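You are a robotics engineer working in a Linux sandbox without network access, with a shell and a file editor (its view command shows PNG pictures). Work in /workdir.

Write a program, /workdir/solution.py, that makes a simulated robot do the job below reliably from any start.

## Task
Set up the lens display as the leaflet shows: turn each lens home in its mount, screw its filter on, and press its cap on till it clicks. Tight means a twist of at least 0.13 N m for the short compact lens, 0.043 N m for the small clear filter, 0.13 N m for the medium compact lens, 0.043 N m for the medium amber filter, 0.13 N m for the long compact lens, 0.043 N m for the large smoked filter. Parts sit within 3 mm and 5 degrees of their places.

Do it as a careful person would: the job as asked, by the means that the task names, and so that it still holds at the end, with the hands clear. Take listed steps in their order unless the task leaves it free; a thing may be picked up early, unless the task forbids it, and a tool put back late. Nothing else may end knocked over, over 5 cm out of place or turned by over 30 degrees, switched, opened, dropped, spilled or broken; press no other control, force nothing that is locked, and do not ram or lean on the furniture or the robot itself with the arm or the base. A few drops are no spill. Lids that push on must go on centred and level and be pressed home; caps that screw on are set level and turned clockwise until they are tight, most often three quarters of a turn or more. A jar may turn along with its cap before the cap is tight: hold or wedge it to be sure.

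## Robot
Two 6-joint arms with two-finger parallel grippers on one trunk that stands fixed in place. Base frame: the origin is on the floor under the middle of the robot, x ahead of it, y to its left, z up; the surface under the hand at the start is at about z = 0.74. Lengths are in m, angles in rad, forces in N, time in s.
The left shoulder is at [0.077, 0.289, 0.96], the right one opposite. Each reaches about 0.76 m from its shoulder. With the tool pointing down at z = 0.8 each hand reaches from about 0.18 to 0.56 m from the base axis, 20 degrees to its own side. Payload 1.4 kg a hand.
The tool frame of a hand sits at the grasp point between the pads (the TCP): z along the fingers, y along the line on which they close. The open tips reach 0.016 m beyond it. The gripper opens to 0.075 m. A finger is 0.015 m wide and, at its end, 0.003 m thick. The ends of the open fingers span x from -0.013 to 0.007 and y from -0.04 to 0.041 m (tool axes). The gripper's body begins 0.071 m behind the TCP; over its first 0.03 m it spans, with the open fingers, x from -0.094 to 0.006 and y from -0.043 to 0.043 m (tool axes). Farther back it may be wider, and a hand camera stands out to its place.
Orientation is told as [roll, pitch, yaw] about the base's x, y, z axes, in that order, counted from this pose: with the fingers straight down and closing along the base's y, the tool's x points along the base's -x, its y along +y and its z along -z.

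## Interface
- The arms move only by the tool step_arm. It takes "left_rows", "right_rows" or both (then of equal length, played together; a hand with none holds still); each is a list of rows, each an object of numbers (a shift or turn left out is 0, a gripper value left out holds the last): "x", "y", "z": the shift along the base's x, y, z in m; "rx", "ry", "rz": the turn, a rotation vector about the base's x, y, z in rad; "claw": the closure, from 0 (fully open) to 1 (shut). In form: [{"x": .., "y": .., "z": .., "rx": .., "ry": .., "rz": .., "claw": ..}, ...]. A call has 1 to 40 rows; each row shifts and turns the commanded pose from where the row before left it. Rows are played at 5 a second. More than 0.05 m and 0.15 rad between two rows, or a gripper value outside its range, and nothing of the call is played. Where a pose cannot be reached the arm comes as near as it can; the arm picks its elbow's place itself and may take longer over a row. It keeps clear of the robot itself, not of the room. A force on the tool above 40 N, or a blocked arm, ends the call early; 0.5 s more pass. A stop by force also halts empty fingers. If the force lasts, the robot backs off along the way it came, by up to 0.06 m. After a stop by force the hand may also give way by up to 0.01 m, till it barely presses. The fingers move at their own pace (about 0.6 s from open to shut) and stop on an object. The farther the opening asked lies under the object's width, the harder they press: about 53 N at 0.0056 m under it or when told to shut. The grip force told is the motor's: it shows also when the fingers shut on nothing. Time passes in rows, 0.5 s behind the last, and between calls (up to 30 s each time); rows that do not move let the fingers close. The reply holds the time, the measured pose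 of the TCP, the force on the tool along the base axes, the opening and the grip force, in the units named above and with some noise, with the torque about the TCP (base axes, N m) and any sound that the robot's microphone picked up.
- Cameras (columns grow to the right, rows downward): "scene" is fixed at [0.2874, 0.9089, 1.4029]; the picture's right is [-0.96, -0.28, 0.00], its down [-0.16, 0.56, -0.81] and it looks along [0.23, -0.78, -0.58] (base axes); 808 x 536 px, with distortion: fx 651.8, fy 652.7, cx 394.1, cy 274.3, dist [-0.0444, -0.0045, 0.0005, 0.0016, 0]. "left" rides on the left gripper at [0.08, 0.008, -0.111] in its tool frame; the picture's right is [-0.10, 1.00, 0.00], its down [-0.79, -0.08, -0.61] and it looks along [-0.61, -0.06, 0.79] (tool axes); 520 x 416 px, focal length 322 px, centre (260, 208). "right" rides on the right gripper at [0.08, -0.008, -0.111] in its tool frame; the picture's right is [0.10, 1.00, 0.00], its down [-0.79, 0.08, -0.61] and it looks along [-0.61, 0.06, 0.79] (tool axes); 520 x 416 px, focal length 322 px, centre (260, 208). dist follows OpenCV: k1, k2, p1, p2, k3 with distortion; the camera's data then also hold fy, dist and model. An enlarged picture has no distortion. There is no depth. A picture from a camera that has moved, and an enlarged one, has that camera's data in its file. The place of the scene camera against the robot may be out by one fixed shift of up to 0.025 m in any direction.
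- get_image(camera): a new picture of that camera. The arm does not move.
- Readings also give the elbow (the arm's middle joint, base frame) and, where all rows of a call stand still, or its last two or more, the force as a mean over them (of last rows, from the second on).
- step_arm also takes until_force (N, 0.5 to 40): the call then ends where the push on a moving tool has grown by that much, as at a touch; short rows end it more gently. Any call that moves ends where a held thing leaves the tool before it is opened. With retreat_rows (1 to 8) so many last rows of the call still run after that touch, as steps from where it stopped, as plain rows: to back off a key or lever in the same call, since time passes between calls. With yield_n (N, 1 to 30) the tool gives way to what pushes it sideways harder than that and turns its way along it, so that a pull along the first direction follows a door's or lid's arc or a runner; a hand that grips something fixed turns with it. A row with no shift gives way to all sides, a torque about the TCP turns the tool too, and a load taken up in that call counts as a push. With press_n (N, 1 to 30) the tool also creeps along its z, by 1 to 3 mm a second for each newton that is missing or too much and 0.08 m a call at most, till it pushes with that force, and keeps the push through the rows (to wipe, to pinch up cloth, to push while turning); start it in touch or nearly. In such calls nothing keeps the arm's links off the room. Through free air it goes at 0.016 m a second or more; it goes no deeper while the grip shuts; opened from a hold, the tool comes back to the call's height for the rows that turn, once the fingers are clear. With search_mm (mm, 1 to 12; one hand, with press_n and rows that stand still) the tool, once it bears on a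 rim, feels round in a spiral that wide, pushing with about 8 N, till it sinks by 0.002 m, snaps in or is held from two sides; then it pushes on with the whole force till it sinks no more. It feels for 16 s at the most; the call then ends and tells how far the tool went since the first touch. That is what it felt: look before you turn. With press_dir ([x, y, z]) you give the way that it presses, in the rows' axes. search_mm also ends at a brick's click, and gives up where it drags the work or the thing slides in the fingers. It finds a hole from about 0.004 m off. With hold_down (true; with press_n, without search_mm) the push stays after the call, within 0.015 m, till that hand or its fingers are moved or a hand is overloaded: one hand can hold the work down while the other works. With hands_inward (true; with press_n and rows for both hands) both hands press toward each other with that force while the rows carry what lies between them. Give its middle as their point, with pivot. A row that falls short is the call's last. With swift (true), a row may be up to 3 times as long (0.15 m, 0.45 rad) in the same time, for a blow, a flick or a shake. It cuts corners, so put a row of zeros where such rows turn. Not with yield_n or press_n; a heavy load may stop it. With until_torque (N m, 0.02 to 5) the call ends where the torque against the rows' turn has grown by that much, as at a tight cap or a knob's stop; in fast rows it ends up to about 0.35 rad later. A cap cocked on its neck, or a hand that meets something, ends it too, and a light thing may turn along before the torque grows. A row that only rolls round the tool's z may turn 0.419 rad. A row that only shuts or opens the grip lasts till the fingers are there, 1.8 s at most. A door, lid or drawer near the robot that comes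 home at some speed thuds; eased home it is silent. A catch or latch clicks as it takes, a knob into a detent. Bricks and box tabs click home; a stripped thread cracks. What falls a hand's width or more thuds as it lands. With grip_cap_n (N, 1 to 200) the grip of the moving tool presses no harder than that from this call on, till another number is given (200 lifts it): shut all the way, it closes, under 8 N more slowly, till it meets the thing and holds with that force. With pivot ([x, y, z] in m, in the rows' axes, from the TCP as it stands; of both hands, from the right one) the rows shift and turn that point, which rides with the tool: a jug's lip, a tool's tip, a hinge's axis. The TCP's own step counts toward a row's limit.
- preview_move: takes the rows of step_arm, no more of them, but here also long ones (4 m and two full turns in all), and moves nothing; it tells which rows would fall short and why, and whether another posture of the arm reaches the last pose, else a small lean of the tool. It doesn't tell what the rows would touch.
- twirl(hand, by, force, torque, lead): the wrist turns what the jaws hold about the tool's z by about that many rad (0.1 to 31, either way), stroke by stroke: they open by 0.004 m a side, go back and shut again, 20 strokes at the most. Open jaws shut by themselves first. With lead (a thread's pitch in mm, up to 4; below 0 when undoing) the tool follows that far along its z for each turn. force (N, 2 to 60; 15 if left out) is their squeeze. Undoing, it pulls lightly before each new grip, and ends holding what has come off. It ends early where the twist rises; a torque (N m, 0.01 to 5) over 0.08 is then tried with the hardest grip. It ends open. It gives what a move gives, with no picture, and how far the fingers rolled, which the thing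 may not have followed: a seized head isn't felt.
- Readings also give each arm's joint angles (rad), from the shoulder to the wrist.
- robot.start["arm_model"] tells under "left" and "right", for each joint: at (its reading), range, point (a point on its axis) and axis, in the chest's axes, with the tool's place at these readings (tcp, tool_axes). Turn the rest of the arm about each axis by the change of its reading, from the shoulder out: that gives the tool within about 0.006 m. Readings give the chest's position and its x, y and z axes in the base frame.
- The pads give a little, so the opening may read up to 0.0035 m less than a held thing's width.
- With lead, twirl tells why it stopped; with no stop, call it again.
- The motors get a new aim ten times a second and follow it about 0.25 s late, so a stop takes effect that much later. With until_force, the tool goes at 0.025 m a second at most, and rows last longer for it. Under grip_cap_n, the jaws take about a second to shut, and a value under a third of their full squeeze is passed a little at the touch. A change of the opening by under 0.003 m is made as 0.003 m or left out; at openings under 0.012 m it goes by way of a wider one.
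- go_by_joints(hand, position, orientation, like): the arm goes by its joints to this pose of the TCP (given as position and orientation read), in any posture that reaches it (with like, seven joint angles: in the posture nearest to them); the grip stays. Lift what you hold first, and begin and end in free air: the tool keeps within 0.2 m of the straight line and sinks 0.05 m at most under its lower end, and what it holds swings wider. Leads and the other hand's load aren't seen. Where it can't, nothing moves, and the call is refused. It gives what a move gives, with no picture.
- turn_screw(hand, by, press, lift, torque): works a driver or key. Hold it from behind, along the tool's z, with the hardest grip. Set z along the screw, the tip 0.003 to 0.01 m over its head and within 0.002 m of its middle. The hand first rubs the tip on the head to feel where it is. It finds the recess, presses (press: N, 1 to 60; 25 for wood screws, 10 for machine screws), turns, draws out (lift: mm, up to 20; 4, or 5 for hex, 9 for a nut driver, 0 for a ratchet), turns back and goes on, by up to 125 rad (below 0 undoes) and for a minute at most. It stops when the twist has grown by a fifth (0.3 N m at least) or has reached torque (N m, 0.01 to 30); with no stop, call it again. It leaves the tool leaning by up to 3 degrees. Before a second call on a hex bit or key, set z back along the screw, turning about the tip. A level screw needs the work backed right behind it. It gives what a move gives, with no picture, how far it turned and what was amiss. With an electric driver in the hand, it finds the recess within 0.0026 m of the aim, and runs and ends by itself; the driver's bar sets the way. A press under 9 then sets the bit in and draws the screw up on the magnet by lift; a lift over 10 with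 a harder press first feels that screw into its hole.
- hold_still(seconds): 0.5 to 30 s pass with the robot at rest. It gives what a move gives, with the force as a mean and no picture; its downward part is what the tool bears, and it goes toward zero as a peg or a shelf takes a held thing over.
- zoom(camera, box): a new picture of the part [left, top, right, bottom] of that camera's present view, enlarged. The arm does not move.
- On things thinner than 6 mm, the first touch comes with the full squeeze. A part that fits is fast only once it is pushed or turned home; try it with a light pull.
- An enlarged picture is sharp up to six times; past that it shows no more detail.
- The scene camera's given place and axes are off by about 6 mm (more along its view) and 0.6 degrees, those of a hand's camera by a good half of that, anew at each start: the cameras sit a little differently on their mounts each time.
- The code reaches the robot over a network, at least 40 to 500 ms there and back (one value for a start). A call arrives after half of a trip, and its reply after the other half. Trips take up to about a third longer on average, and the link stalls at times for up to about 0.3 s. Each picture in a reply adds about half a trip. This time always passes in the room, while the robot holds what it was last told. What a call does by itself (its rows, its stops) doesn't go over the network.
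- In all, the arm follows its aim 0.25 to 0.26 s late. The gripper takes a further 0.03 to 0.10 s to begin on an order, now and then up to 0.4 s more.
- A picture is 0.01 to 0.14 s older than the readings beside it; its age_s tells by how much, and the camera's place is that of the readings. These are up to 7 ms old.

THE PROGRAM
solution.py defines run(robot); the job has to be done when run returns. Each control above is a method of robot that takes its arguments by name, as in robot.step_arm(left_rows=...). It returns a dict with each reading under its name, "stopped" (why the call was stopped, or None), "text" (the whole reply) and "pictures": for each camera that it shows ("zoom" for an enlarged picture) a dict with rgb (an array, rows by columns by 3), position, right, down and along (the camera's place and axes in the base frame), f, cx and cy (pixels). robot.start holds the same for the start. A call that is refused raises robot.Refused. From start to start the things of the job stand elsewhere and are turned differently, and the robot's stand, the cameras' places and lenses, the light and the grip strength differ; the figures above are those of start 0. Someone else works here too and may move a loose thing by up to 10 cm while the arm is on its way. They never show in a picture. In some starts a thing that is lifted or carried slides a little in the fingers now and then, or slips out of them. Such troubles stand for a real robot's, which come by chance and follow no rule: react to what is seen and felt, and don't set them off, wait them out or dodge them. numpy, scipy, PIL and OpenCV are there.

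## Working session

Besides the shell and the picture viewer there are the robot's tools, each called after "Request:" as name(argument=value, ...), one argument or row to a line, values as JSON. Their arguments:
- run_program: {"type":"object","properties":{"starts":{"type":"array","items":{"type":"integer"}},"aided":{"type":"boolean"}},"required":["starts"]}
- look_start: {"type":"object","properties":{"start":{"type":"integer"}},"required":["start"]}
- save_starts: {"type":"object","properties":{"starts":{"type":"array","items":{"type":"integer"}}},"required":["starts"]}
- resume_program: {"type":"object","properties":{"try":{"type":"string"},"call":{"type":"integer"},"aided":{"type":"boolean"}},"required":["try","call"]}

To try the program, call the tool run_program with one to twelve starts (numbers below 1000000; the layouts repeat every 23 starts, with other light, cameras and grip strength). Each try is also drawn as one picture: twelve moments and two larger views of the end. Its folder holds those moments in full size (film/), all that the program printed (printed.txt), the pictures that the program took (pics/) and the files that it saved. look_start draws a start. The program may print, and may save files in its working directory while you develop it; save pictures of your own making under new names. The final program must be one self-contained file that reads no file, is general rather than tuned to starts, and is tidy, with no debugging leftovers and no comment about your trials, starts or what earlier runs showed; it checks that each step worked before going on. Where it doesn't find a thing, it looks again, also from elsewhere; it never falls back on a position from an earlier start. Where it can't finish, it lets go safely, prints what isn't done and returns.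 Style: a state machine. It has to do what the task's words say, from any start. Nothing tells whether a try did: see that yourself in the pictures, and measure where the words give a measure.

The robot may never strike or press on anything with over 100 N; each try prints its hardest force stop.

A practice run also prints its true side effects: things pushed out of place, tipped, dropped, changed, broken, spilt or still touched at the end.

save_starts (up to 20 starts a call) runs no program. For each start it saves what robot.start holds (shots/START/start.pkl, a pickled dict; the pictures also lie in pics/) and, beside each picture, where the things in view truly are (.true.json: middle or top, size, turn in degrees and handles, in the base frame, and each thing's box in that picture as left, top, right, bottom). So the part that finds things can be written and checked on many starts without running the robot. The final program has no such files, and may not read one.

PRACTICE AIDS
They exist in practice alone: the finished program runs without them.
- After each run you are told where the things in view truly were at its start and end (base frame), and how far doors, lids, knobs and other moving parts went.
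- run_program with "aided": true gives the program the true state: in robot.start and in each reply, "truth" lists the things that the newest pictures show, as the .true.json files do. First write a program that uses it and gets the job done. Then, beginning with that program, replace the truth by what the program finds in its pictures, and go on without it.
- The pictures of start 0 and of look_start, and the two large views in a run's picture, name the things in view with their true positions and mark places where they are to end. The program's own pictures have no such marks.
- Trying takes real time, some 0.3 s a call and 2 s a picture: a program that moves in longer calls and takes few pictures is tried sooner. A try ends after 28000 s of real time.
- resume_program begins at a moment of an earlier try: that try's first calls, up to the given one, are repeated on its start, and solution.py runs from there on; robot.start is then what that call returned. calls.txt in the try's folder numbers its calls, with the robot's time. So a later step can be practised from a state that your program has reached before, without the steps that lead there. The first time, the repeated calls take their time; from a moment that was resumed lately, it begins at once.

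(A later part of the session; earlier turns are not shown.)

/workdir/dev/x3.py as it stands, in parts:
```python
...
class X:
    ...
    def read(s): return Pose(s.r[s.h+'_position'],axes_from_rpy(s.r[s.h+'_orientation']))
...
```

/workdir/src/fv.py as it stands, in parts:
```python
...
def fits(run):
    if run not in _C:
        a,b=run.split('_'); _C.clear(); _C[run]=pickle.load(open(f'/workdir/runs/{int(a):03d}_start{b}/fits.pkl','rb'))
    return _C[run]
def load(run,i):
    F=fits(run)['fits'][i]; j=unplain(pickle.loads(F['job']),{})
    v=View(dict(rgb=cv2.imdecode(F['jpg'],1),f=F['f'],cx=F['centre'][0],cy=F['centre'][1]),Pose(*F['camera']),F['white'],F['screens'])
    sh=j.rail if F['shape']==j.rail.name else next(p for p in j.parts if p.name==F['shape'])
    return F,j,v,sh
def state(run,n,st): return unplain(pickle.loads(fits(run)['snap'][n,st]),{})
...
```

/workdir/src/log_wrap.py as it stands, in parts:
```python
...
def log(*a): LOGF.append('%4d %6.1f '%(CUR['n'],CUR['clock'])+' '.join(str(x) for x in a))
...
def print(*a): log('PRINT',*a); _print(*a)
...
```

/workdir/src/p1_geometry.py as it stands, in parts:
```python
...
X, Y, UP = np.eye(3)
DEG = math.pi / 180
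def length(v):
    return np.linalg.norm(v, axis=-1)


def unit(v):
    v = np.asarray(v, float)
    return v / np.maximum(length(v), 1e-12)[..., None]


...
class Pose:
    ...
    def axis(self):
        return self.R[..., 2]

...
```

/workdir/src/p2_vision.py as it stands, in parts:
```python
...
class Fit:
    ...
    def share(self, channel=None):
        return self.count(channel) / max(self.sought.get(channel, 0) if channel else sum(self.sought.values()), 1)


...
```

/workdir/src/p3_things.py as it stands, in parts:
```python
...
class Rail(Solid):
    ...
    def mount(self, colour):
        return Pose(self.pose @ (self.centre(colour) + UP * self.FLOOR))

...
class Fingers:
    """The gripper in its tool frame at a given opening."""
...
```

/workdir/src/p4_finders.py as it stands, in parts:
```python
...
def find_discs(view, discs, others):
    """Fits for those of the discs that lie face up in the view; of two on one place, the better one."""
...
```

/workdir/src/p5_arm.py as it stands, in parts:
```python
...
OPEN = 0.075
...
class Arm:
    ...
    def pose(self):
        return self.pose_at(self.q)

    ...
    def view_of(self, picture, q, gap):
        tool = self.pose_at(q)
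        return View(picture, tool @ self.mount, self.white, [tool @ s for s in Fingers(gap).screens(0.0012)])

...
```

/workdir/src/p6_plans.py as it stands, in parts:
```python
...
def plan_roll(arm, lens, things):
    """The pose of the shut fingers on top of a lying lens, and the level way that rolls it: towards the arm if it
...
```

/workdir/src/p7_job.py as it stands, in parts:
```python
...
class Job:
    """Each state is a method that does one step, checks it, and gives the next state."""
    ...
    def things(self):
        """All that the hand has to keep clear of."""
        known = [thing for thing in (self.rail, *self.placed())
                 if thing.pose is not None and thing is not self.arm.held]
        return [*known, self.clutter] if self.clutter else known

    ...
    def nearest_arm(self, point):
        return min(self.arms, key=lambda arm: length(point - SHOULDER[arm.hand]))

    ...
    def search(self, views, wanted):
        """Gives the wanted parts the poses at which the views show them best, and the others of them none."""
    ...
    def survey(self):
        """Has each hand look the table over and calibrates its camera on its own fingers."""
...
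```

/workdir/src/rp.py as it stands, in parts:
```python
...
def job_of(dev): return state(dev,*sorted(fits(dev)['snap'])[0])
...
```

View /workdir/runs/041_start136/film.png

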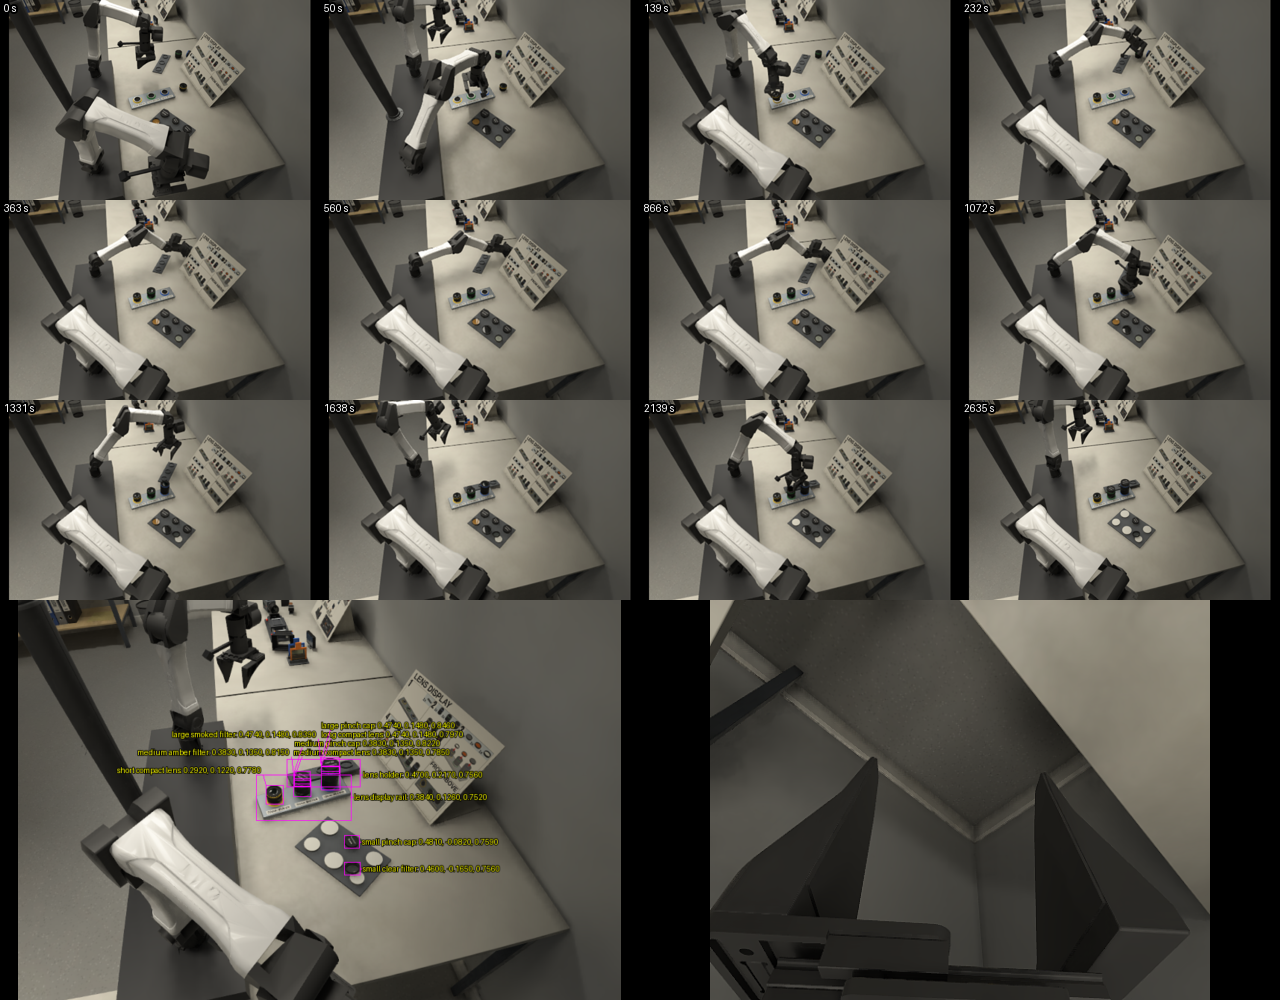

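```bash
cd /workdir/src; cat rp.py pv.py dv.py | head -90; grep -n "survey.pkl" -B8 -A3 log_wrap.py | head -50; ls -t *.py | head -20
```

```text
"""replay of a final run's pictures with the calibration of a dev run on the same start"""
from pv import *
from fv import *
import os
def names(run): return [os.path.basename(f)[:-4] for f in sorted(glob.glob(f'/workdir/runs/{run}/pics/*.png'),key=lambda f:int(os.path.basename(f).split('_')[0]))]
def job_of(dev): return state(dev,*sorted(fits(dev)['snap'])[0])
def given_mount(arm,dev):
    a,b=dev.split('_'); run=f'{int(a):03d}_start{b}'; S=pickle.load(open(f'/workdir/runs/{run}/survey.pkl','rb'))
    h,q,p=next(s for s in S if s[0]==arm.hand); return forward(h,q).inverse()@camera_of(p)
def view(run,n,arm,dev,gap=OPEN):
    p=pic(run,n); q=inverse(arm.hand,camera_of(p)@given_mount(arm,dev).inverse()); return arm.view_of(p,q,gap)
from dv import *
def pic(run,name):
    d=json.load(open(f'/workdir/runs/{run}/pics/{name}.json')); d['rgb']=cv2.imread(f'/workdir/runs/{run}/pics/{name}.png')[...,::-1].copy(); return d
def pview(run,name,wname):
    p=pic(run,name); return View(p,camera_of(p),white_of(pic(run,wname)['rgb']))
import sys,pickle,glob,json,time
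sys.path.append('/workdir'); sys.path.append('/workdir/dev')
from mont import mont
for f in sorted(glob.glob('/workdir/src/p[0-9]_*.py')): exec(compile(open(f).read(),f,'exec'))
np.set_printoptions(precision=4,suppress=True,linewidth=200)
NAMES={'short lens':'short compact lens','medium lens':'medium compact lens','long lens':'long compact lens','clear filter':'small clear filter','amber filter':'medium amber filter','smoked filter':'large smoked filter','small cap':'small pinch cap','medium cap':'medium pinch cap','large cap':'large pinch cap','lens display rail':'lens display rail'}
def readpose(r,h):
    o=r[h+'_orientation']; return Pose(r[h+'_position'],turn(UP,o[2])@turn(Y,o[1])@turn(X,o[0])@FINGERS_DOWN)
def loadrun(run):
    L=pickle.load(open(f'/workdir/runs/{run}/log.pkl','rb')); T={}; W={}
    for l in L:
        for t in l.get('truth') or []: T.setdefault(t['name'],t)
        k,p=list(l['pictures'].items())[0]; h=l.get('hand'); l['pic']=p
        if k!='zoom' or not h: W.setdefault(h,white_of(p['rgb']))
        if h and 'read' in l:
            l['tool']=readpose(l['read'],h); l['gap']=l['read'][h+'_finger_gap']; l['view']=View(p,camera_of(p),W[h],[l['tool']@s for s in Fingers(l['gap']).screens(0.004)])
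        else: l['view']=View(p,camera_of(p),W.get(h,white_of(p['rgb'])))
    return L,T
def draw(view,items,z=1.0,gamma=0.6,others=(),blind=False):
    im=cv2.LUT(view.rgb[...,::-1].copy(),((np.arange(256)/255)**gamma*255).astype(np.uint8))
    if blind: im[...,1]=np.minimum(im[...,1]+view.blind*40,255)
    im=cv2.resize(im,None,fx=z,fy=z,interpolation=cv2.INTER_CUBIC)
    for shape,pose in items:
        for e in shape.edges(pose.inverse()@view.camera.p):
            if not len(e.points): continue
            for u in e.seen_in(view,pose,[o for o in others if o is not shape])[1]: cv2.circle(im,tuple(int(x) for x in (u*z-0.5)*16),12,(0,0,255) if e.channel=='light' else (255,0,255),-1,cv2.LINE_AA,4)
    return im
RUNS=[f'022_start{s}' for s in (1,2,3,6,9,12,14,21)]
def fingercal(L):
    for h in SIDE:
        ls=[l for l in L if l.get('hand')==h]; m=ls[0]['tool'].inverse()@ls[0]['view'].camera
        vs=[View(l['pic'],m,l['view'].white) for l in ls if l['tag']=='fingers' and l['gap']>0.07]; F=Fingers(0.075)
        best=max((fit_pose(vs,F,slide(vs[0],F,Pose(m.axis*d),0.008)[1],(0.002,0.001,0.0006),(.005,.005,.005,.002,.002,.002),prior=Pose()) for d in (-0.008,0,0.008)),key=Fit.count)
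        m=best.pose.inverse()@m
        for l in ls: l['mount']=m; l['view']=View(l['pic'],l['tool']@m,l['view'].white,[l['tool']@s for s in Fingers(l['gap']).screens(0.001)])
class FakeRobot:
    def __init__(s,start): s.start=start
def setup(run):
    L=pickle.load(open(f'/workdir/runs/{run}/log.pkl','rb')); T={}; st=pickle.load(open('/workdir/shots/%s/start.pkl'%run.split('start')[1],'rb')); rail,parts=make_things(); arms={h:Arm(FakeRobot(st),h) for h in SIDE}; S=[]
    for l in L:
        for t in l.get('truth') or []: T.setdefault(t['name'],t)
        l['pic']=list(l['pictures'].values())[0]
        if l.get('hand'): l['gap']=l['read'][l['hand']+'_finger_gap']
    for h,a in arms.items():
        ls=[l for l in L if l.get('hand')==h]; a.white=np.median([white_of(l['pic']['rgb']) for l in ls if l['tag']=='survey'],0)
        calibrate_camera(a,[l['pic'] for l in ls if l['tag']=='fingers' and l['gap']>0.07])
        for l in ls:
            if l['tag']!='rail': continue
            v=a.view_of(l['pic'],l['gap']); r=find_rail(v,rail)
            if r is None: continue
            f,rail.colours=r; rail.pose=Pose([*f.pose.p[:2],TABLE],turn(UP,math.atan2(f.pose.R[1,0],f.pose.R[0,0]))); f=fit_pose([v],rail,f.pose,(0.002,0.001,0.0007),(.05,.05,.05,.2,.2,.2))
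            q=inverse(h,camera_of(l['pic'])@a.given_mount.inverse()); S.append((a,q,a.pose_at(q).inverse()@f.pose,np.linalg.inv(f.information+np.eye(6))*4+np.diag(np.square([.001,.001,.001,.003,.003,.003]))))
    calibrate_joints(list(arms.values()),rail,S)
    for l in L: l['view']=arms[l['hand']].view_of(l['pic'],l['gap']) if l.get('hand') else View(l['pic'],camera_of(l['pic']),white_of(l['pic']['rgb']))
    return L,T,arms,rail,parts
74-for s_ in STATES: wrap(Job,s_,before=enter(s_))
75-def after_plan(j,r,n,b):
76-    m=j.move
77-    if m: log('   move',m.arm.hand,'lean %.0f cost %.1f'%(acos_(-m.grip.axis[2])/DEG*np.sign(1e-6-m.grip.R[2,0]),m.cost),'seat' if m.place is None else mm(m.place.p)+str(m.place.axis.round(1)),'spots',len(j.free()))
78-wrap(Job,'plan',after_plan)
79-def after_cal(j,r,n,b):
80-    for a in j.arms: log('   ',a.hand,(a.offsets/DEG).round(1),mm(a.shift))
81-    for p in j.parts: log('   ',p.name,'nowhere' if p.pose is None else mm(p.middle)+str(p.pose.axis.round(2)),tr(p))
82:    pickle.dump([(a.hand,q,p) for a,q,p in j.pictures],open('survey.pkl','wb'))
83-wrap(Job,'calibrate',after_cal)
84-_fit_pose=fit_pose; LAST=[]
85-def fit_pose(*a,**k):
st_disc.py
p3_things.py
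t50.py
t49.py
x_res.py
p5_arm.py
p7_job.py
pm.py
p6_plans.py
t48.py
t47.py
rp.py
t46.py
t45.py
t44.py
t43.py
pv.py
p1_geometry.py
p4_finders.py
p2_vision.py
```

```bash
cd /workdir/src; cat > t51.py <<'E'
from rp import *
res=[]
ds=[d for d in sorted(glob.glob('/workdir/runs/0[34]*_start*')) if int(d.split('/')[-1][:3])>=32 and os.path.exists(d+'/survey.pkl') and os.path.exists(d+'/fits.pkl')]
for d in ds[int(sys.argv[1])::2]:
    n=d.split('/')[-1]; dev='%d_%s'%(int(n[:3]),n.split('start')[1])
    try: j=job_of(dev)
    except Exception as e: continue
    S=pickle.load(open(d+'/survey.pkl','rb')); A={a.hand:a for a in j.arms}
    discs=[p for p in j.parts if isinstance(p,Disc)]; lenses=[p for p in j.parts[:3] if p.pose is not None]
    best={}; ph=[]
    for h,q,p in S:
        v=A[h].view_of(p,q,OPEN)
        for disc,fit in find_discs(v,discs,lenses):
            if disc.pose is not None and length(fit.pose.p-disc.pose.p)<0.03: best[disc.name]=max(best.get(disc.name,0),fit.share())
            elif min(length(fit.pose.p-j.rail.mount(c).p) for c in j.rail.colours)>0.025: ph.append((disc.name[:5],round(fit.share(),2)))
    print(dev,[round(best.get(x.name,0),2) for x in discs],ph,flush=True)
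E
(timeout 500 python t51.py 0 > /tmp/a0.txt 2>&1 & timeout 500 python t51.py 1 > /tmp/a1.txt 2>&1; wait); cat /tmp/a0.txt /tmp/a1.txt | sed 's/np.float64//g' | cut -c1-200
```

```text
Traceback (most recent call last):
  File "/workdir/src/t51.py", line 11, in <module>
    for h,q,p in S:
        ^^^^^
ValueError: not enough values to unpack (expected 3, got 2)
Traceback (most recent call last):
  File "/workdir/src/t51.py", line 11, in <module>
    for h,q,p in S:
        ^^^^^
ValueError: not enough values to unpack (expected 3, got 2)
```

```bash
cd /workdir/src; sed -i 's/    for h,q,p in S:/    if len(S[0])!=3: continue\n    for h,q,p in S:/' t51.py; (timeout 500 python t51.py 0 > /tmp/a0.txt 2>&1 & timeout 500 python t51.py 1 > /tmp/a1.txt 2>&1; wait); cat /tmp/a0.txt /tmp/a1.txt | sed 's/np.float64//g' | cut -c1-200
```

```text
33_11 [0.94, 0.96, 1.0, 1.0, 1.0, 1.0] [('clear', 0.48), ('clear', 0.47), ('small', 0.63), ('small', 0.57), ('clear', 0.51), ('small', 0.88), ('small', 0.6), ('small', 0.56), ('small', 1.0)]
33_13 [0.9, 0.88, 0.97, 1.0, 1.0, 1.0] [('clear', 0.48), ('clear', 0.51), ('clear', 0.46), ('small', 0.62), ('clear', 0.5), ('mediu', 0.84), ('clear', 0.52), ('smoke', 0.55), ('small', 0.86), ('clear'
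33_15 [0.94, 0.96, 0.98, 1.0, 1.0, 1.0] [('clear', 0.47), ('small', 0.48), ('smoke', 0.52), ('clear', 0.64), ('clear', 0.48), ('mediu', 0.81), ('clear', 0.46), ('clear', 0.49), ('mediu', 0.94), ('smal
33_19 [0.94, 0.96, 1.0, 1.0, 1.0, 1.0] [('clear', 0.51), ('clear', 0.45), ('clear', 0.46), ('clear', 0.49), ('clear', 0.49), ('clear', 0.48), ('clear', 0.46), ('clear', 0.59), ('small', 0.86), ('clear
33_21 [0.95, 0.91, 1.0, 1.0, 1.0, 1.0] [('clear', 0.45), ('clear', 0.47), ('small', 0.86), ('small', 1.0), ('clear', 0.47), ('clear', 0.46), ('small', 0.49), ('mediu', 0.64), ('small', 0.46)]
33_4 [0.92, 0.9, 1.0, 1.0, 1.0, 1.0] [('smoke', 0.58), ('clear', 0.51), ('small', 1.0), ('small', 0.48), ('clear', 0.46), ('smoke', 0.54), ('smoke', 0.51), ('clear', 0.48), ('clear', 0.52), ('clear', 
34_12 [0.88, 0.98, 1.0, 1.0, 1.0, 0.99] [('clear', 0.51), ('large', 0.5), ('clear', 0.46), ('clear', 0.45), ('mediu', 0.83), ('small', 0.6), ('small', 0.84), ('clear', 0.5), ('clear', 0.64), ('clear',
34_23 [0.94, 0.94, 0.99, 1.0, 1.0, 1.0] [('clear', 0.47), ('clear', 0.51), ('small', 1.0), ('clear', 0.46), ('clear', 0.46), ('clear', 0.52), ('mediu', 0.49), ('clear', 0.48), ('clear', 0.75), ('small
34_28 [0.92, 0.97, 0.95, 1.0, 1.0, 1.0] [('clear', 0.48), ('clear', 0.51), ('clear', 0.48), ('clear', 0.49), ('small', 0.46), ('clear', 0.47), ('clear', 0.68), ('small', 0.74), ('clear', 0.49), ('smal
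34_31 [0.87, 0.89, 0.94, 1.0, 0.98, 1.0] [('clear', 0.45), ('small', 0.47), ('small', 0.52), ('clear', 0.49), ('clear', 0.79), ('clear', 0.59), ('clear', 0.62), ('clear', 0.54), ('smoke', 0.46), ('cle
34_33 [0.94, 0.99, 1.0, 1.0, 1.0, 1.0] [('clear', 0.49), ('small', 0.58), ('mediu', 0.52), ('clear', 0.46), ('smoke', 0.52), ('clear', 0.48), ('clear', 0.54), ('smoke', 0.55), ('small', 0.8), ('small'
34_41 [0.92, 1.0, 1.0, 1.0, 1.0, 1.0] [('clear', 0.46), ('clear', 0.48), ('small', 0.49), ('small', 0.81), ('small', 0.46), ('clear', 0.47), ('small', 0.81), ('clear', 0.5), ('clear', 0.54), ('clear',
35_46 [0.97, 0.98, 1.0, 1.0, 1.0, 1.0] [('clear', 0.45), ('clear', 0.48), ('small', 0.85), ('small', 0.46), ('clear', 0.46), ('clear', 0.55), ('mediu', 0.84), ('large', 0.6), ('clear', 0.46), ('clear'
35_48 [0.91, 0.9, 0.98, 1.0, 1.0, 1.0] [('clear', 0.46), ('small', 0.84), ('clear', 0.58), ('smoke', 0.45), ('small', 0.57), ('clear', 0.46), ('small', 0.85), ('clear', 0.46), ('clear', 0.46), ('small
35_50 [0.87, 0.97, 1.0, 0.96, 0.96, 1.0] [('clear', 0.47), ('clear', 0.45), ('clear', 0.5), ('smoke', 0.49), ('small', 0.47), ('clear', 0.45), ('clear', 0.5), ('clear', 0.47), ('clear', 0.55), ('mediu
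35_54 [0.9, 0.91, 1.0, 1.0, 1.0, 1.0] [('clear', 0.62), ('clear', 0.49), ('small', 0.73), ('clear', 0.57), ('clear', 0.45), ('clear', 0.73), ('clear', 0.49), ('clear', 0.52), ('small', 0.83), ('clear'
35_59 [0.92, 0.92, 1.0, 1.0, 1.0, 1.0] [('small', 0.58), ('clear', 0.53), ('clear', 0.52), ('clear', 0.5), ('smoke', 0.54), ('smoke', 0.52), ('small', 0.8), ('small', 0.65), ('smoke', 0.46), ('small',
35_63 [0.98, 0.86, 1.0, 1.0, 0.99, 1.0] [('clear', 0.5), ('clear', 0.5), ('smoke', 0.54), ('large', 0.5), ('clear', 0.47), ('small', 0.52), ('clear', 0.48), ('clear', 0.5), ('clear', 0.5), ('mediu', 0
39_105 [0.91, 0.91, 0.99, 1.0, 1.0, 1.0] [('clear', 0.48), ('clear', 0.47), ('small', 0.93), ('clear', 0.52), ('clear', 0.51), ('clear', 0.47), ('smoke', 0.48), ('clear', 0.53), ('smoke', 0.59), ('cle
39_111 [1.0, 0.96, 1.0, 1.0, 1.0, 1.0] [('clear', 0.49), ('clear', 0.45), ('clear', 0.49), ('clear', 0.5), ('mediu', 0.47)]
41_116 [0.92, 0.68, 0.97, 1.0, 1.0, 1.0] [('clear', 0.48), ('clear', 0.45), ('smoke', 0.47), ('clear', 0.66), ('mediu', 0.81), ('clear', 0.45), ('smoke', 0.51), ('clear', 0.58), ('smoke', 0.72), ('cle
41_130 [0.95, 0.93, 1.0, 1.0, 1.0, 1.0] [('clear', 0.5), ('clear', 0.5), ('smoke', 0.51), ('small', 0.99), ('clear', 0.49), ('mediu', 0.77), ('clear', 0.45), ('small', 0.8), ('mediu', 0.92), ('mediu',
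41_136 [0.95, 0.87, 1.0, 1.0, 1.0, 1.0] [('clear', 0.46), ('clear', 0.45), ('small', 0.97), ('small', 0.99), ('clear', 0.5), ('clear', 0.58), ('clear', 0.47), ('clear', 0.69), ('small', 0.67), ('clear
33_12 [0.87, 0.93, 1.0, 1.0, 1.0, 1.0] [('large', 0.52), ('clear', 0.48), ('mediu', 0.85), ('small', 0.91), ('small', 0.59), ('clear', 0.5), ('clear', 0.52), ('clear', 0.48)]
33_14 [0.97, 0.79, 1.0, 0.99, 1.0, 1.0] [('clear', 0.45), ('clear', 0.52), ('clear', 0.72), ('clear', 0.85), ('clear', 0.48), ('clear', 0.5), ('small', 0.85), ('small', 0.56), ('mediu', 0.6), ('large'
33_17 [0.97, 0.96, 1.0, 1.0, 0.99, 1.0] [('clear', 0.51), ('clear', 0.48), ('small', 1.0), ('clear', 0.46), ('smoke', 0.49), ('clear', 0.46), ('large', 0.47), ('clear', 0.47), ('mediu', 0.68), ('clear
33_2 [0.93, 0.93, 1.0, 1.0, 1.0, 1.0] [('clear', 0.51), ('clear', 0.47), ('clear', 0.53), ('clear', 0.49), ('clear', 0.45), ('small', 0.84), ('clear', 0.48), ('clear', 0.45), ('clear', 0.64), ('small'
33_3 [0.86, 0.86, 1.0, 1.0, 1.0, 1.0] [('clear', 0.49), ('clear', 0.5), ('small', 0.59), ('small', 1.0), ('clear', 0.52), ('clear', 0.74), ('small', 0.95), ('clear', 0.53), ('clear', 0.46), ('small', 
33_7 [0.92, 0.94, 0.95, 1.0, 1.0, 1.0] [('clear', 0.48), ('smoke', 0.45), ('clear', 0.46), ('mediu', 0.86), ('smoke', 0.5), ('small', 0.82), ('clear', 0.46), ('clear', 0.47), ('small', 0.83), ('clear'
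34_15 [0.95, 0.97, 1.0, 1.0, 1.0, 1.0] [('clear', 0.47), ('clear', 0.48), ('small', 0.47), ('smoke', 0.49), ('clear', 0.65), ('clear', 0.46), ('clear', 0.47), ('mediu', 0.88), ('clear', 0.48), ('small
34_24 [0.92, 0.91, 0.98, 1.0, 1.0, 1.0] [('clear', 0.49), ('clear', 0.67), ('clear', 0.49), ('clear', 0.57), ('clear', 0.46), ('small', 0.54), ('small', 0.48), ('clear', 0.64), ('clear', 0.56), ('clea
34_29 [0.94, 0.95, 1.0, 0.99, 1.0, 1.0] [('clear', 0.47), ('clear', 0.45), ('smoke', 0.47), ('clear', 0.46), ('clear', 0.48), ('small', 0.92), ('small', 0.77), ('clear', 0.47), ('small', 0.78), ('smal
34_32 [0.87, 0.96, 1.0, 1.0, 1.0, 1.0] [('clear', 0.53), ('clear', 0.46), ('large', 0.46), ('clear', 0.49), ('mediu', 0.47), ('clear', 0.52), ('small', 0.9), ('clear', 0.45), ('clear', 0.46), ('small'
34_39 [0.92, 0.89, 1.0, 1.0, 1.0, 1.0] [('clear', 0.52), ('clear', 0.52), ('clear', 0.45), ('large', 0.51), ('clear', 0.67), ('clear', 0.47), ('smoke', 0.5), ('small', 0.63), ('clear', 0.6), ('clear',
34_43 [0.84, 0.99, 1.0, 1.0, 1.0, 1.0] [('clear', 0.46), ('smoke', 0.46), ('small', 0.73), ('large', 0.89), ('clear', 0.47), ('small', 0.93), ('small', 0.48)]
35_47 [0.92, 0.87, 1.0, 1.0, 1.0, 1.0] [('clear', 0.49), ('small', 0.95), ('clear', 0.55), ('clear', 0.5), ('small', 0.59), ('small', 0.62), ('smoke', 0.5), ('clear', 0.64), ('smoke', 0.66), ('smoke',
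35_49 [0.88, 0.9, 0.97, 1.0, 1.0, 1.0] [('clear', 0.48), ('clear', 0.49), ('clear', 0.47), ('clear', 0.47), ('small', 0.48), ('small', 1.0), ('clear', 0.48), ('clear', 0.48), ('clear', 0.52), ('small'
35_53 [0.97, 0.94, 0.98, 1.0, 1.0, 1.0] [('clear', 0.48), ('clear', 0.46), ('clear', 0.5), ('clear', 0.45), ('mediu', 0.72), ('clear', 0.46), ('clear', 0.47), ('clear', 0.46), ('clear', 0.45), ('small
35_56 [0.96, 1.0, 1.0, 1.0, 1.0, 1.0] [('clear', 0.47), ('clear', 0.5), ('clear', 0.47), ('smoke', 0.49), ('clear', 0.45), ('smoke', 0.5), ('small', 0.65), ('small', 0.53), ('clear', 0.55), ('small', 
35_60 [0.95, 0.95, 1.0, 1.0, 1.0, 1.0] [('clear', 0.47), ('clear', 0.51), ('large', 0.65), ('clear', 0.47), ('smoke', 0.52), ('small', 0.72), ('small', 0.89), ('mediu', 0.47), ('mediu', 0.47), ('clear
35_66 [0.88, 0.97, 0.98, 1.0, 1.0, 1.0] [('clear', 0.46), ('clear', 0.45), ('smoke', 0.51), ('smoke', 0.51), ('clear', 0.53), ('clear', 0.45), ('clear', 0.54), ('small', 0.55), ('small', 0.77), ('clea
39_107 [0.91, 0.84, 1.0, 1.0, 1.0, 1.0] [('clear', 0.46), ('clear', 0.48), ('mediu', 0.49), ('clear', 0.64), ('clear', 0.47), ('mediu', 0.82), ('mediu', 0.82), ('small', 0.51), ('small', 0.77), ('smok
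41_115 [0.95, 0.96, 1.0, 1.0, 1.0, 1.0] [('clear', 0.52), ('clear', 0.49), ('clear', 0.46), ('mediu', 0.59), ('clear', 0.5), ('clear', 0.69), ('small', 0.71), ('clear', 0.55), ('clear', 0.49), ('clear
41_120 [0.95, 0.92, 0.97, 1.0, 1.0, 1.0] [('clear', 0.47), ('clear', 0.5), ('clear', 0.47), ('clear', 0.45), ('clear', 0.46), ('small', 0.51), ('clear', 0.7), ('clear', 0.52), ('small', 0.78), ('clear
41_133 [0.95, 0.95, 1.0, 1.0, 1.0, 1.0] [('clear', 0.46), ('small', 0.53), ('small', 0.95), ('mediu', 0.97), ('clear', 0.45), ('large', 0.68), ('clear', 0.48), ('clear', 0.46), ('smoke', 0.58), ('clea
```

```bash
cd /workdir/src; cat > st_roll.py <<'E'
import re,glob,numpy as np
for d in sorted(glob.glob('/workdir/runs/0[34]*_start*')):
    if int(d.split('/')[-1][:3])<33: continue
    try: L=open(d+'/log.txt').read().split('\n')
    except: continue
    out=[];prev=None
    for l in L:
        m=re.search(r'== (\w+) (\w+) lens .*true \[(\S+) (\S+) (\S+)\]',l)
        if not m: continue
        p=np.array([float(m[3]),float(m[4])]); r=min(np.linalg.norm(p-[77,s*289]) for s in(1,-1))
        if prev is not None: out.append('%s%d>%d'%(prev[1][0],prev[0],r)); prev=None
        if m[1]=='roll': prev=(r,m[2])
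    if out: print(d.split('/')[-1],int(d.split('start')[1])%23,' '.join(out))
E
python st_roll.py; sed -n 40,75p ../runs/041_start136/log.txt | cut -c1-160
```

```text
033_start15 15 l644>614 l614>614
033_start21 21 l735>710 l710>690 l703>681 l681>668
034_start15 15 l644>614 l616>617
034_start23 0 l709>688 l688>667 l667>645
034_start24 1 m641>621 m621>603
034_start28 5 l660>621
034_start31 8 s623>612 s612>614 s614>625 s625>625 s625>613 s613>612 s612>612 s612>613 s613>611 s611>611 s611>610 s610>610 s610>618 s618>608 s608>609 s609>617 s617>608 s608>616 s616>606 s606>624 s624>607 s607>609 s609>604 s604>623 s623>623 s623>604 s604>604 s604>612
034_start41 18 l660>647 l647>625 l625>577 l577>554
035_start46 0 l709>685 l685>665 l665>633
035_start47 1 m641>632
039_start107 15 l644>614
041_start115 0 l709>696 l696>687 l687>679 l679>667 l667>672 l672>640
041_start116 1 m641>629 m629>611
041_start120 5 l660>633
041_start130 15 l644>617
041_start133 18 l660>666 l666>656 l656>645 l645>636 l636>628 l628>622 l622>599 l599>555
041_start136 21 l735>732 l732>723 l723>726 l723>723 l723>731 l732>722 l722>747 l747>739 l739>729 l729>726 l723>708 l708>727 l727>720 l720>714 l704>697 l697>691
 139  198.4     grip [49.3] 16.3 moved [-0.2 -1.3 -0.9]
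 141  200.4       ! stopped in row 2 (right hand): the torque grew by the amount asked; the commanded pose is now the measured one []
 143  202.4       ! stopped in row 2 (right hand): the torque grew by the amount asked; the commanded pose is now the measured one []
 144  203.2     stroke 20 of 20 FIRM lean 15 1*:-0.12 9:0.19 5*:-0.12 4:0.36 gap [49.6] true [292.0 122.0 778.0] tilt 0 yaw 64.0
 147  206.7 == next_part short lens right [282.4 128.8 778.9] true [292.0 122.0 778.0] tilt 0 yaw 64.0
 147  206.7 == find medium lens right [688.2 553.2 763.3] true [682.0 525.0 767.0] tilt 0 yaw 111.0
 151  220.8     sync moved [-0.9 -0.2 -4.9] lead [ 0.3 -0.2  1.2 -1.1  0.7  0.4] [ 0.2 -0.1 -0.1  0.1  0.3  0.2]
 153  221.8     search#8 medium lens [674.1 536.3 770.2][ 0.01 -0.01  1.  ] true [682.0 525.0 767.0] tilt 0 yaw 111.0
 153  221.8 == plan medium lens left [674.1 536.3 770.2] true [682.0 525.0 767.0] tilt 0 yaw 111.0
 153  221.8    move left lean 44 cost 1.9 seat spots 82
 153  221.8 == pick medium lens left [674.1 536.3 770.2] true [682.0 525.0 767.0] tilt 0 yaw 111.0
 157  225.5     match#9 medium lens  OK 0.93 138 d [-1.2 -0.6 -0.6] tilt 0.8
 159  227.3     settle [-0.9 0.6 -1.3] -> [-0.3 1.5 0.2] rot 0.3 calls 1
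 162  229.9     match#10 medium lens  OK 0.92 130 d [0.6 0.5 0.6] tilt 0.8
 169  235.5     settle [-0.2 0.6 6.0] -> [-1.0 2.3 0.9] rot 0.2 calls 7
 170  237.1     grip [53.3] 31.4 moved [0.5 -1.1 -0.4]
 171  239.1 == insert medium lens left [673.5 536.2 770.2] true [679.0 524.0 801.0] tilt 1 yaw 111.0
 176  251.0     match#11 medium lens held OK 0.93 81 d [-0.0 0.0 1.1] tilt 0.5
 176  251.0     bite [-32.8] lean 44
 179  253.4     match#12 lens display rail  OK 0.87 168 d [3.3 -4.1 0.6] tilt 0.5
 182  256.1     match#13 lens display rail  OK 0.81 91 d [-1.1 -1.4 0.6] tilt 0.4
 186  259.4     settle [-0.1 0.2 1.9] -> [0.0 0.3 -0.4] rot 0.2 calls 3
 190  263.5     lower [-0.2 1.2 -0.7] rot 0.4 calls 4 true [383.0 135.0 785.0] tilt 0 yaw 12.0
 193  266.6 == tighten medium lens left [376.6 137.4 787.1] true [383.0 135.0 785.0] tilt 0 yaw 12.0
 197  275.3     match#14 medium lens  OK 0.93 139 d [0.3 1.8 -0.7] tilt 0.7
 200  278.1     match#15 medium lens  OK 0.95 141 d [1.1 1.5 0.2] tilt 0.6
 203  280.7     settle [-1.1 -1.7 7.6] -> [-0.3 -0.5 0.5] rot 0.3 calls 3
 204  283.1     grip [53.3] 16.2 moved [0.3 0.2 0.0]
 206  289.0       ! stopped in row 14 (left hand): the torque grew by the amount asked; the commanded pose is now the measured one []
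 207  289.9     stroke 70 of 180 FIRM lean 1 62*:-0.05 4:0.53 gap [53.6] true [383.0 135.0 785.0] tilt 0 yaw -50.0
 211  296.0     settle [-0.3 -0.2 -0.9] -> [-0.7 -0.6 -1.1] rot 0.5 calls 1
 212  298.2     grip [53.6] 16.4 moved [0.2 -0.7 -0.2]
 214  300.2       ! stopped in row 2 (left hand): the torque grew by the amount asked; the commanded pose is now the measured one []
 215  301.5     stroke 10 of 20 FIRM lean 0 2*:-0.12 6:0.24 gap [53.3] true [383.0 135.0 785.0] tilt 0 yaw -50.0
 218  304.6 == next_part medium lens left [378.0 140.7 786.6] true [383.0 135.0 785.0] tilt 0 yaw -50.0
 218  304.6 == find long lens left [785.1 505.8 761.0] true [785.0 490.0 769.0] tilt 90 yaw -47.0
```

```bash
cd /workdir/src; cat > t52.py <<'E'
from rp import *
import re
for dev in ('41_136','41_115','41_133','33_21'):
    S=fits(dev)['snap']; ks=[k for k in sorted(S) if k[1]=='roll']
    for k in ks[:7]:
        try: j=state(dev,*k)
        except Exception as e: print(e); break
        lens=j.part; arm=Job.nearest_arm(j,lens.middle); out=[]
        for heel in (1,0):
            H=Fingers.HEEL
            if not heel: Fingers.HEEL=H[:0]
            try:
                tool,way=plan_roll(arm,lens,Job.things(j)); tip=tool@(UP*Fingers.TIP)-lens.middle
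                out.append('over %.0f along %.0f lean %.0f xz %.1f way %s'%(math.asin(-(tip@unit(way))/(lens.radius+.003))/DEG,tip@lens.pose.axis*1e3,math.acos(-tool.axis[2])/DEG,tool.R[2,0],(way*1e3).round()[:2]))
            except Exception as e: out.append(str(e))
            Fingers.HEEL=H
        print(dev,k[0],(lens.middle*1e3).round(),lens.pose.axis.round(2),out)
E
python t52.py; grep -n "== roll" -A9 ../runs/041_start136/log.txt | sed -n 1,75p | cut -c1-150
```

```text
41_136 222 [776. 506. 770.] [-0.69  0.72  0.01] ['over 30 along 0 lean 70 xz -0.0 way [-19. -18.]', 'over 30 along 0 lean 70 xz -0.0 way [-19. -18.]']
41_136 253 [773. 499. 770.] [-0.69  0.72  0.01] ['over 30 along 0 lean 70 xz -0.0 way [-19. -18.]', 'over 30 along 0 lean 70 xz -0.0 way [-19. -18.]']
41_136 272 [766. 496. 770.] [-0.7   0.72  0.01] ['over 30 along 0 lean 70 xz -0.0 way [-19. -18.]', 'over 30 along 0 lean 70 xz -0.0 way [-19. -18.]']
41_136 301 [767. 492. 770.] [-0.69  0.72  0.01] ['over 30 along 0 lean 65 xz -0.0 way [-19. -18.]', 'over 30 along 0 lean 65 xz -0.0 way [-19. -18.]']
41_136 330 [767. 493. 770.] [-0.69  0.72  0.01] ['over 30 along 0 lean 65 xz -0.0 way [-19. -18.]', 'over 30 along 0 lean 65 xz -0.0 way [-19. -18.]']
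41_136 359 [773. 501. 770.] [-0.69  0.72  0.01] ['over 30 along 0 lean 70 xz -0.0 way [-19. -18.]', 'over 30 along 0 lean 70 xz -0.0 way [-19. -18.]']
41_136 376 [765. 495. 771.] [-0.69  0.72  0.01] ['over 30 along 0 lean 65 xz -0.0 way [-19. -18.]', 'over 30 along 0 lean 65 xz -0.0 way [-19. -18.]']
41_115 473 [749. 529. 769.] [-0.56  0.83  0.01] ['over 30 along 0 lean 70 xz -0.0 way [-22. -15.]', 'over 30 along 0 lean 70 xz -0.0 way [-22. -15.]']
41_115 491 [736. 520. 771.] [-0.58  0.82  0.01] ['over 30 along 0 lean 60 xz -0.0 way [-21. -15.]', 'over 30 along 0 lean 60 xz -0.0 way [-21. -15.]']
41_115 509 [728. 514. 771.] [-0.57  0.82  0.01] ['over 30 along 0 lean 55 xz -0.0 way [-21. -15.]', 'over 30 along 0 lean 55 xz -0.0 way [-21. -15.]']
41_115 528 [721. 509. 771.] [-0.57  0.82  0.01] ['over 30 along 0 lean 55 xz -0.0 way [-21. -15.]', 'over 30 along 0 lean 55 xz -0.0 way [-21. -15.]']
41_115 547 [710. 502. 771.] [-0.57  0.82  0.01] ['over 30 along 0 lean 50 xz -0.0 way [-21. -15.]', 'over 30 along 0 lean 50 xz -0.0 way [-21. -15.]']
41_115 577 [719. 508. 769.] [-0.56  0.83  0.01] ['over 30 along 0 lean 55 xz -0.0 way [-22. -15.]', 'over 30 along 0 lean 55 xz -0.0 way [-22. -15.]']
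41_133 220 [753. 268. 765.] [-0.01 -1.   -0.  ] ['over 30 along -0 lean 65 xz -0.0 way [-26.   0.]', 'over 30 along -0 lean 65 xz -0.0 way [-26.   0.]']
41_133 248 [756. 266. 767.] [-0.01 -1.   -0.  ] ['over 30 along -0 lean 65 xz -0.0 way [-26.   0.]', 'over 30 along -0 lean 65 xz -0.0 way [-26.   0.]']
41_133 266 [743. 269. 766.] [ 0.02 -1.   -0.01] ['over 30 along -0 lean 60 xz -0.0 way [-26.  -0.]', 'over 30 along -0 lean 60 xz -0.0 way [-26.  -0.]']
41_133 283 [732. 269. 767.] [ 0.01 -1.   -0.02] ['over 30 along -0 lean 55 xz -0.0 way [-26.  -0.]', 'over 30 along -0 lean 55 xz -0.0 way [-26.  -0.]']
41_133 299 [723. 269. 767.] [ 0. -1. -0.] ['over 30 along -0 lean 50 xz -0.0 way [-26.  -0.]', 'over 30 along -0 lean 50 xz -0.0 way [-26.  -0.]']
41_133 317 [715. 269. 767.] [ 0. -1.  0.] ['over 30 along 0 lean 55 xz -0.8 way [-26.  -0.]', 'over 30 along 0 lean 55 xz -0.8 way [-26.  -0.]']
41_133 336 [708. 270. 768.] [ 0.   -1.   -0.01] ['over 30 along -0 lean 55 xz -0.8 way [-26.  -0.]', 'over 30 along -0 lean 55 xz -0.8 way [-26.  -0.]']
33_21 228 [775. 508. 771.] [-0.69  0.72  0.01] ['over 30 along 0 lean 70 xz -0.0 way [-19. -18.]', 'over 30 along 0 lean 70 xz -0.0 way [-19. -18.]']
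33_21 242 [759. 492. 772.] [-0.69  0.72  0.01] ['over 30 along 0 lean 65 xz -0.0 way [-19. -18.]', 'over 30 along 0 lean 65 xz -0.0 way [-19. -18.]']
33_21 261 [748. 481. 771.] [-0.69  0.73  0.01] ['over 30 along 0 lean 60 xz -0.0 way [-19. -18.]', 'over 30 along 0 lean 60 xz -0.0 way [-19. -18.]']
33_21 277 [732. 463. 770.] [-0.69  0.73  0.01] ['over 30 along 0 lean 50 xz -0.0 way [-19. -18.]', 'over 30 along 0 lean 50 xz -0.0 way [-19. -18.]']
79: 222  310.4 == roll long lens left [775.9 505.9 770.3] true [785.0 490.0 769.0] tilt 90 yaw -47.0
80- 223  316.4         rows 24 F [-3.1, -1.0, 1.9] T [0.01, 0.02, 0.03] gap 0.0505 z 0.8506
81- 226  318.2     match#17 long lens  OK 0.86 157 d [0.6 -1.7 0.8] tilt 0.2
82- 227  321.9         rows 1 F [-2.3, -0.8, 0.9] T [0.02, -0.01, -0.01] gap 0.0102 z 0.8511
83- 228  323.1         rows 3 F [-3.3, -0.5, 1.0] T [0.02, 0.0, -0.04] gap 0.0043 z 0.8297
84- 229  324.0         rows 2 F [-1.2, -0.9, 0.3] T [0.03, -0.02, 0.05] gap 0.0043 z 0.8244
85- 230  324.8         rows 1 F [1.1, 0.0, 0.2] T [-0.01, -0.01, 0.0] gap 0.0043 z 0.8252
86- 230  324.8     settle [-0.8 2.0 8.1] -> [1.3 -1.5 3.7] rot 0.2 calls 2
87- 231  326.2         rows 4 F [-3.6, -0.9, 1.3] T [-0.02, 0.01, -0.02] gap 0.0043 z 0.8191
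88- 232  327.1         rows 2 F [-0.1, 0.0, 0.8] T [-0.02, 0.01, 0.02] gap 0.0043 z 0.8204
--
105: 253  351.9 == roll long lens left [773.3 499.0 769.9] true [782.0 487.0 769.0] tilt 90 yaw -137.0
106- 254  357.4         rows 22 F [-1.8, -0.8, 1.2] T [0.0, 0.03, 0.0] gap 0.0499 z 0.8502
107- 257  359.2     match#21 long lens  OK 0.87 162 d [-0.4 2.9 0.7] tilt 0.3
108- 258  363.2         rows 1 F [-2.7, 0.4, 0.6] T [-0.01, 0.01, -0.02] gap 0.0096 z 0.8532
109- 259  364.4         rows 3 F [-2.6, -0.8, 1.4] T [0.0, -0.04, -0.01] gap 0.0031 z 0.8297
110- 260  365.4         rows 2 F [-1.0, -1.0, 1.0] T [0.01, -0.01, 0.02] gap 0.0031 z 0.8216
111- 261  366.1         rows 1 F [0.4, 0.3, 0.2] T [0.0, -0.02, 0.04] gap 0.0031 z 0.8237
112- 261  366.1     settle [0.5 -0.9 8.5] -> [0.4 1.5 2.5] rot 0.1 calls 2
113- 262  367.5         rows 4 F [-1.9, -1.2, 0.4] T [-0.05, 0.06, 0.01] gap 0.0031 z 0.8181
114- 263  368.5         rows 2 F [0.0, -0.7, 0.7] T [0.0, 0.05, 0.03] gap 0.0031 z 0.8180
--
124: 272  378.9 == roll long lens left [766.5 496.3 770.0] true [775.0 480.0 769.0] tilt 90 yaw -137.0
125- 273  380.2         rows 2 F [3.2, 1.1, 0.1] T [0.04, -0.02, 0.02] gap 0.0499 z 0.8440
126- 276  382.0     match#23 long lens  OK 0.85 151 d [0.3 -0.4 1.9] tilt 0.3
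127- 277  385.6         rows 1 F [0.6, 0.8, -1.0] T [0.01, 0.02, 0.01] gap 0.0065 z 0.8425
128- 278  387.1         rows 2 F [-2.1, -0.6, 0.4] T [0.04, 0.0, -0.02] gap 0.0047 z 0.8293
129- 279  388.1         rows 2 F [-2.2, -0.2, 0.8] T [0.01, 0.01, 0.0] gap 0.0047 z 0.8261
130- 280  388.9         rows 1 F [1.8, 0.4, -0.3] T [0.0, 0.03, 0.02] gap 0.0047 z 0.8268
131- 280  388.9     settle [-0.6 0.9 6.6] -> [-0.4 1.3 4.2] rot 0.2 calls 2
132- 281  390.4         rows 5 F [-1.8, 0.0, 1.3] T [0.01, 0.0, -0.04] gap 0.0047 z 0.8184
133- 282  391.4         rows 2 F [-2.9, -0.2, 0.6] T [-0.05, 0.02, -0.02] gap 0.0047 z 0.8184
--
148: 301  413.6 == roll long lens left [766.9 492.4 770.2] true [775.0 481.0 769.0] tilt 90 yaw -137.0
149- 302  419.2         rows 22 F [-1.1, -0.7, 0.4] T [-0.04, 0.04, 0.07] gap 0.0512 z 0.8562
150- 305  421.1     match#27 long lens  OK 0.92 172 d [-0.3 3.2 -0.3] tilt 0.4
151- 306  425.4         rows 1 F [-0.9, -0.7, 1.4] T [-0.02, -0.01, 0.03] gap 0.0043 z 0.8552
152- 307  426.6         rows 3 F [-2.9, -0.8, 1.6] T [0.0, 0.06, 0.02] gap 0.0043 z 0.8274
153- 308  427.5         rows 2 F [-2.7, -0.3, 0.6] T [0.03, 0.0, 0.01] gap 0.0043 z 0.8215
154- 309  428.3         rows 1 F [1.0, 0.2, -0.1] T [0.03, 0.02, 0.01] gap 0.0043 z 0.8232
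155- 309  428.3     settle [-1.4 0.2 6.9] -> [1.9 -2.7 2.7] rot 0.3 calls 2
156- 310  429.6         rows 4 F [-0.9, -1.9, 0.4] T [0.04, -0.01, 0.03] gap 0.0043 z 0.8187
157- 311  430.6         rows 2 F [-0.7, 0.9, 0.5] T [0.01, 0.01, -0.04] gap 0.0043 z 0.8188
--
172: 330  453.2 == roll long lens left [767.0 493.2 770.2] true [775.0 481.0 769.0] tilt 90 yaw -137.0
173- 331  458.7         rows 22 F [-2.2, 0.3, 0.3] T [-0.04, 0.04, 0.04] gap 0.0499 z 0.8538
174- 334  460.5     match#31 long lens  OK 0.90 169 d [-0.6 2.3 0.3] tilt 0.3
175- 335  464.9         rows 1 F [-1.8, -0.3, 0.0] T [0.01, 0.0, -0.03] gap 0.0034 z 0.8572
176- 336  466.1         rows 3 F [-1.3, -0.6, 1.2] T [-0.03, 0.0, 0.05] gap 0.0034 z 0.8277
177- 337  467.0         rows 2 F [-2.0, -0.5, 0.3] T [0.01, 0.0, 0.01] gap 0.0034 z 0.8205
178- 338  467.9         rows 1 F [-2.1, -0.3, 1.2] T [0.02, -0.05, 0.02] gap 0.0034 z 0.8214
179- 338  467.9     settle [-0.7 0.9 6.7] -> [0.2 -0.6 0.4] rot 0.2 calls 2
180- 339  469.0         rows 3 F [-2.2, -0.1, -0.1] T [0.0, 0.0, -0.04] gap 0.0034 z 0.8183
181- 340  470.0         rows 2 F [-1.2, -0.1, 1.2] T [0.01, 0.01, 0.03] gap 0.0034 z 0.8184
--
196: 359  492.7 == roll long lens left [772.8 501.2 770.0] true [782.0 487.0 769.0] tilt 90 yaw -137.0
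197- 360  498.3         rows 22 F [-1.7, -0.9, 1.2] T [-0.03, 0.04, 0.0] gap 0.0496 z 0.8506
198- 363  500.1     match#35 long lens  OK 0.89 163 d [0.4 0.4 0.2] tilt 0.5
199- 364  503.9         rows 1 F [-1.0, 0.0, 0.2] T [-0.01, 0.0, 0.02] gap 0.0059 z 0.8540
200- 365  505.1         rows 3 F [-3.1, -0.4, 0.9] T [0.03, 0.03, 0.0] gap 0.0059 z 0.8287
201- 366  506.1         rows 2 F [-3.7, -1.0, 1.1] T [0.01, 0.04, 0.02] gap 0.0059 z 0.8214
202- 367  506.8         rows 1 F [1.4, 0.9, -0.6] T [-0.07, 0.03, -0.01] gap 0.0059 z 0.8213
203- 367  506.8     settle [-0.8 1.6 8.0] -> [-0.7 -0.4 0.7] rot 0.3 calls 2
204- 368  508.0         rows 3 F [-2.1, -0.3, 1.0] T [-0.03, 0.03, -0.04] gap 0.0056 z 0.8192
205- 369  509.0         rows 2 F [-1.9, 0.0, 1.3] T [-0.01, 0.0, 0.0] gap 0.0056 z 0.8191
--
213: 376  517.4 == roll long lens left [764.7 494.9 771.0] true [774.0 479.0 769.0] tilt 90 yaw -137.0
214- 377  518.9         rows 3 F [0.7, 0.8, -0.7] T [-0.03, 0.01, 0.03] gap 0.0499 z 0.8462
215- 380  520.7     match#37 long lens  OK 0.92 175 d [13.6 7.7 1.6] tilt 0.3
216- 381  525.0         rows 1 F [1.0, 0.1, -1.2] T [0.01, 0.0, -0.01] gap 0.0037 z 0.8461
217- 382  526.2         rows 3 F [-2.3, -1.3, 1.2] T [-0.02, -0.01, -0.01] gap 0.0037 z 0.8308
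218- 383  527.3         rows 2 F [-2.9, -1.4, 0.9] T [0.0, -0.04, 0.06] gap 0.0037 z 0.8253
219- 384  528.0         rows 1 F [-1.3, -1.1, 0.2] T [-0.03, -0.03, -0.02] gap 0.0037 z 0.8261
220- 384  528.0     settle [0.4 0.3 7.7] -> [0.1 0.9 3.0] rot 0.2 calls 2
221- 385  529.4         rows 4 F [-2.4, -0.2, 0.0] T [0.01, 0.0, 0.02] gap 0.0037 z 0.8190
```

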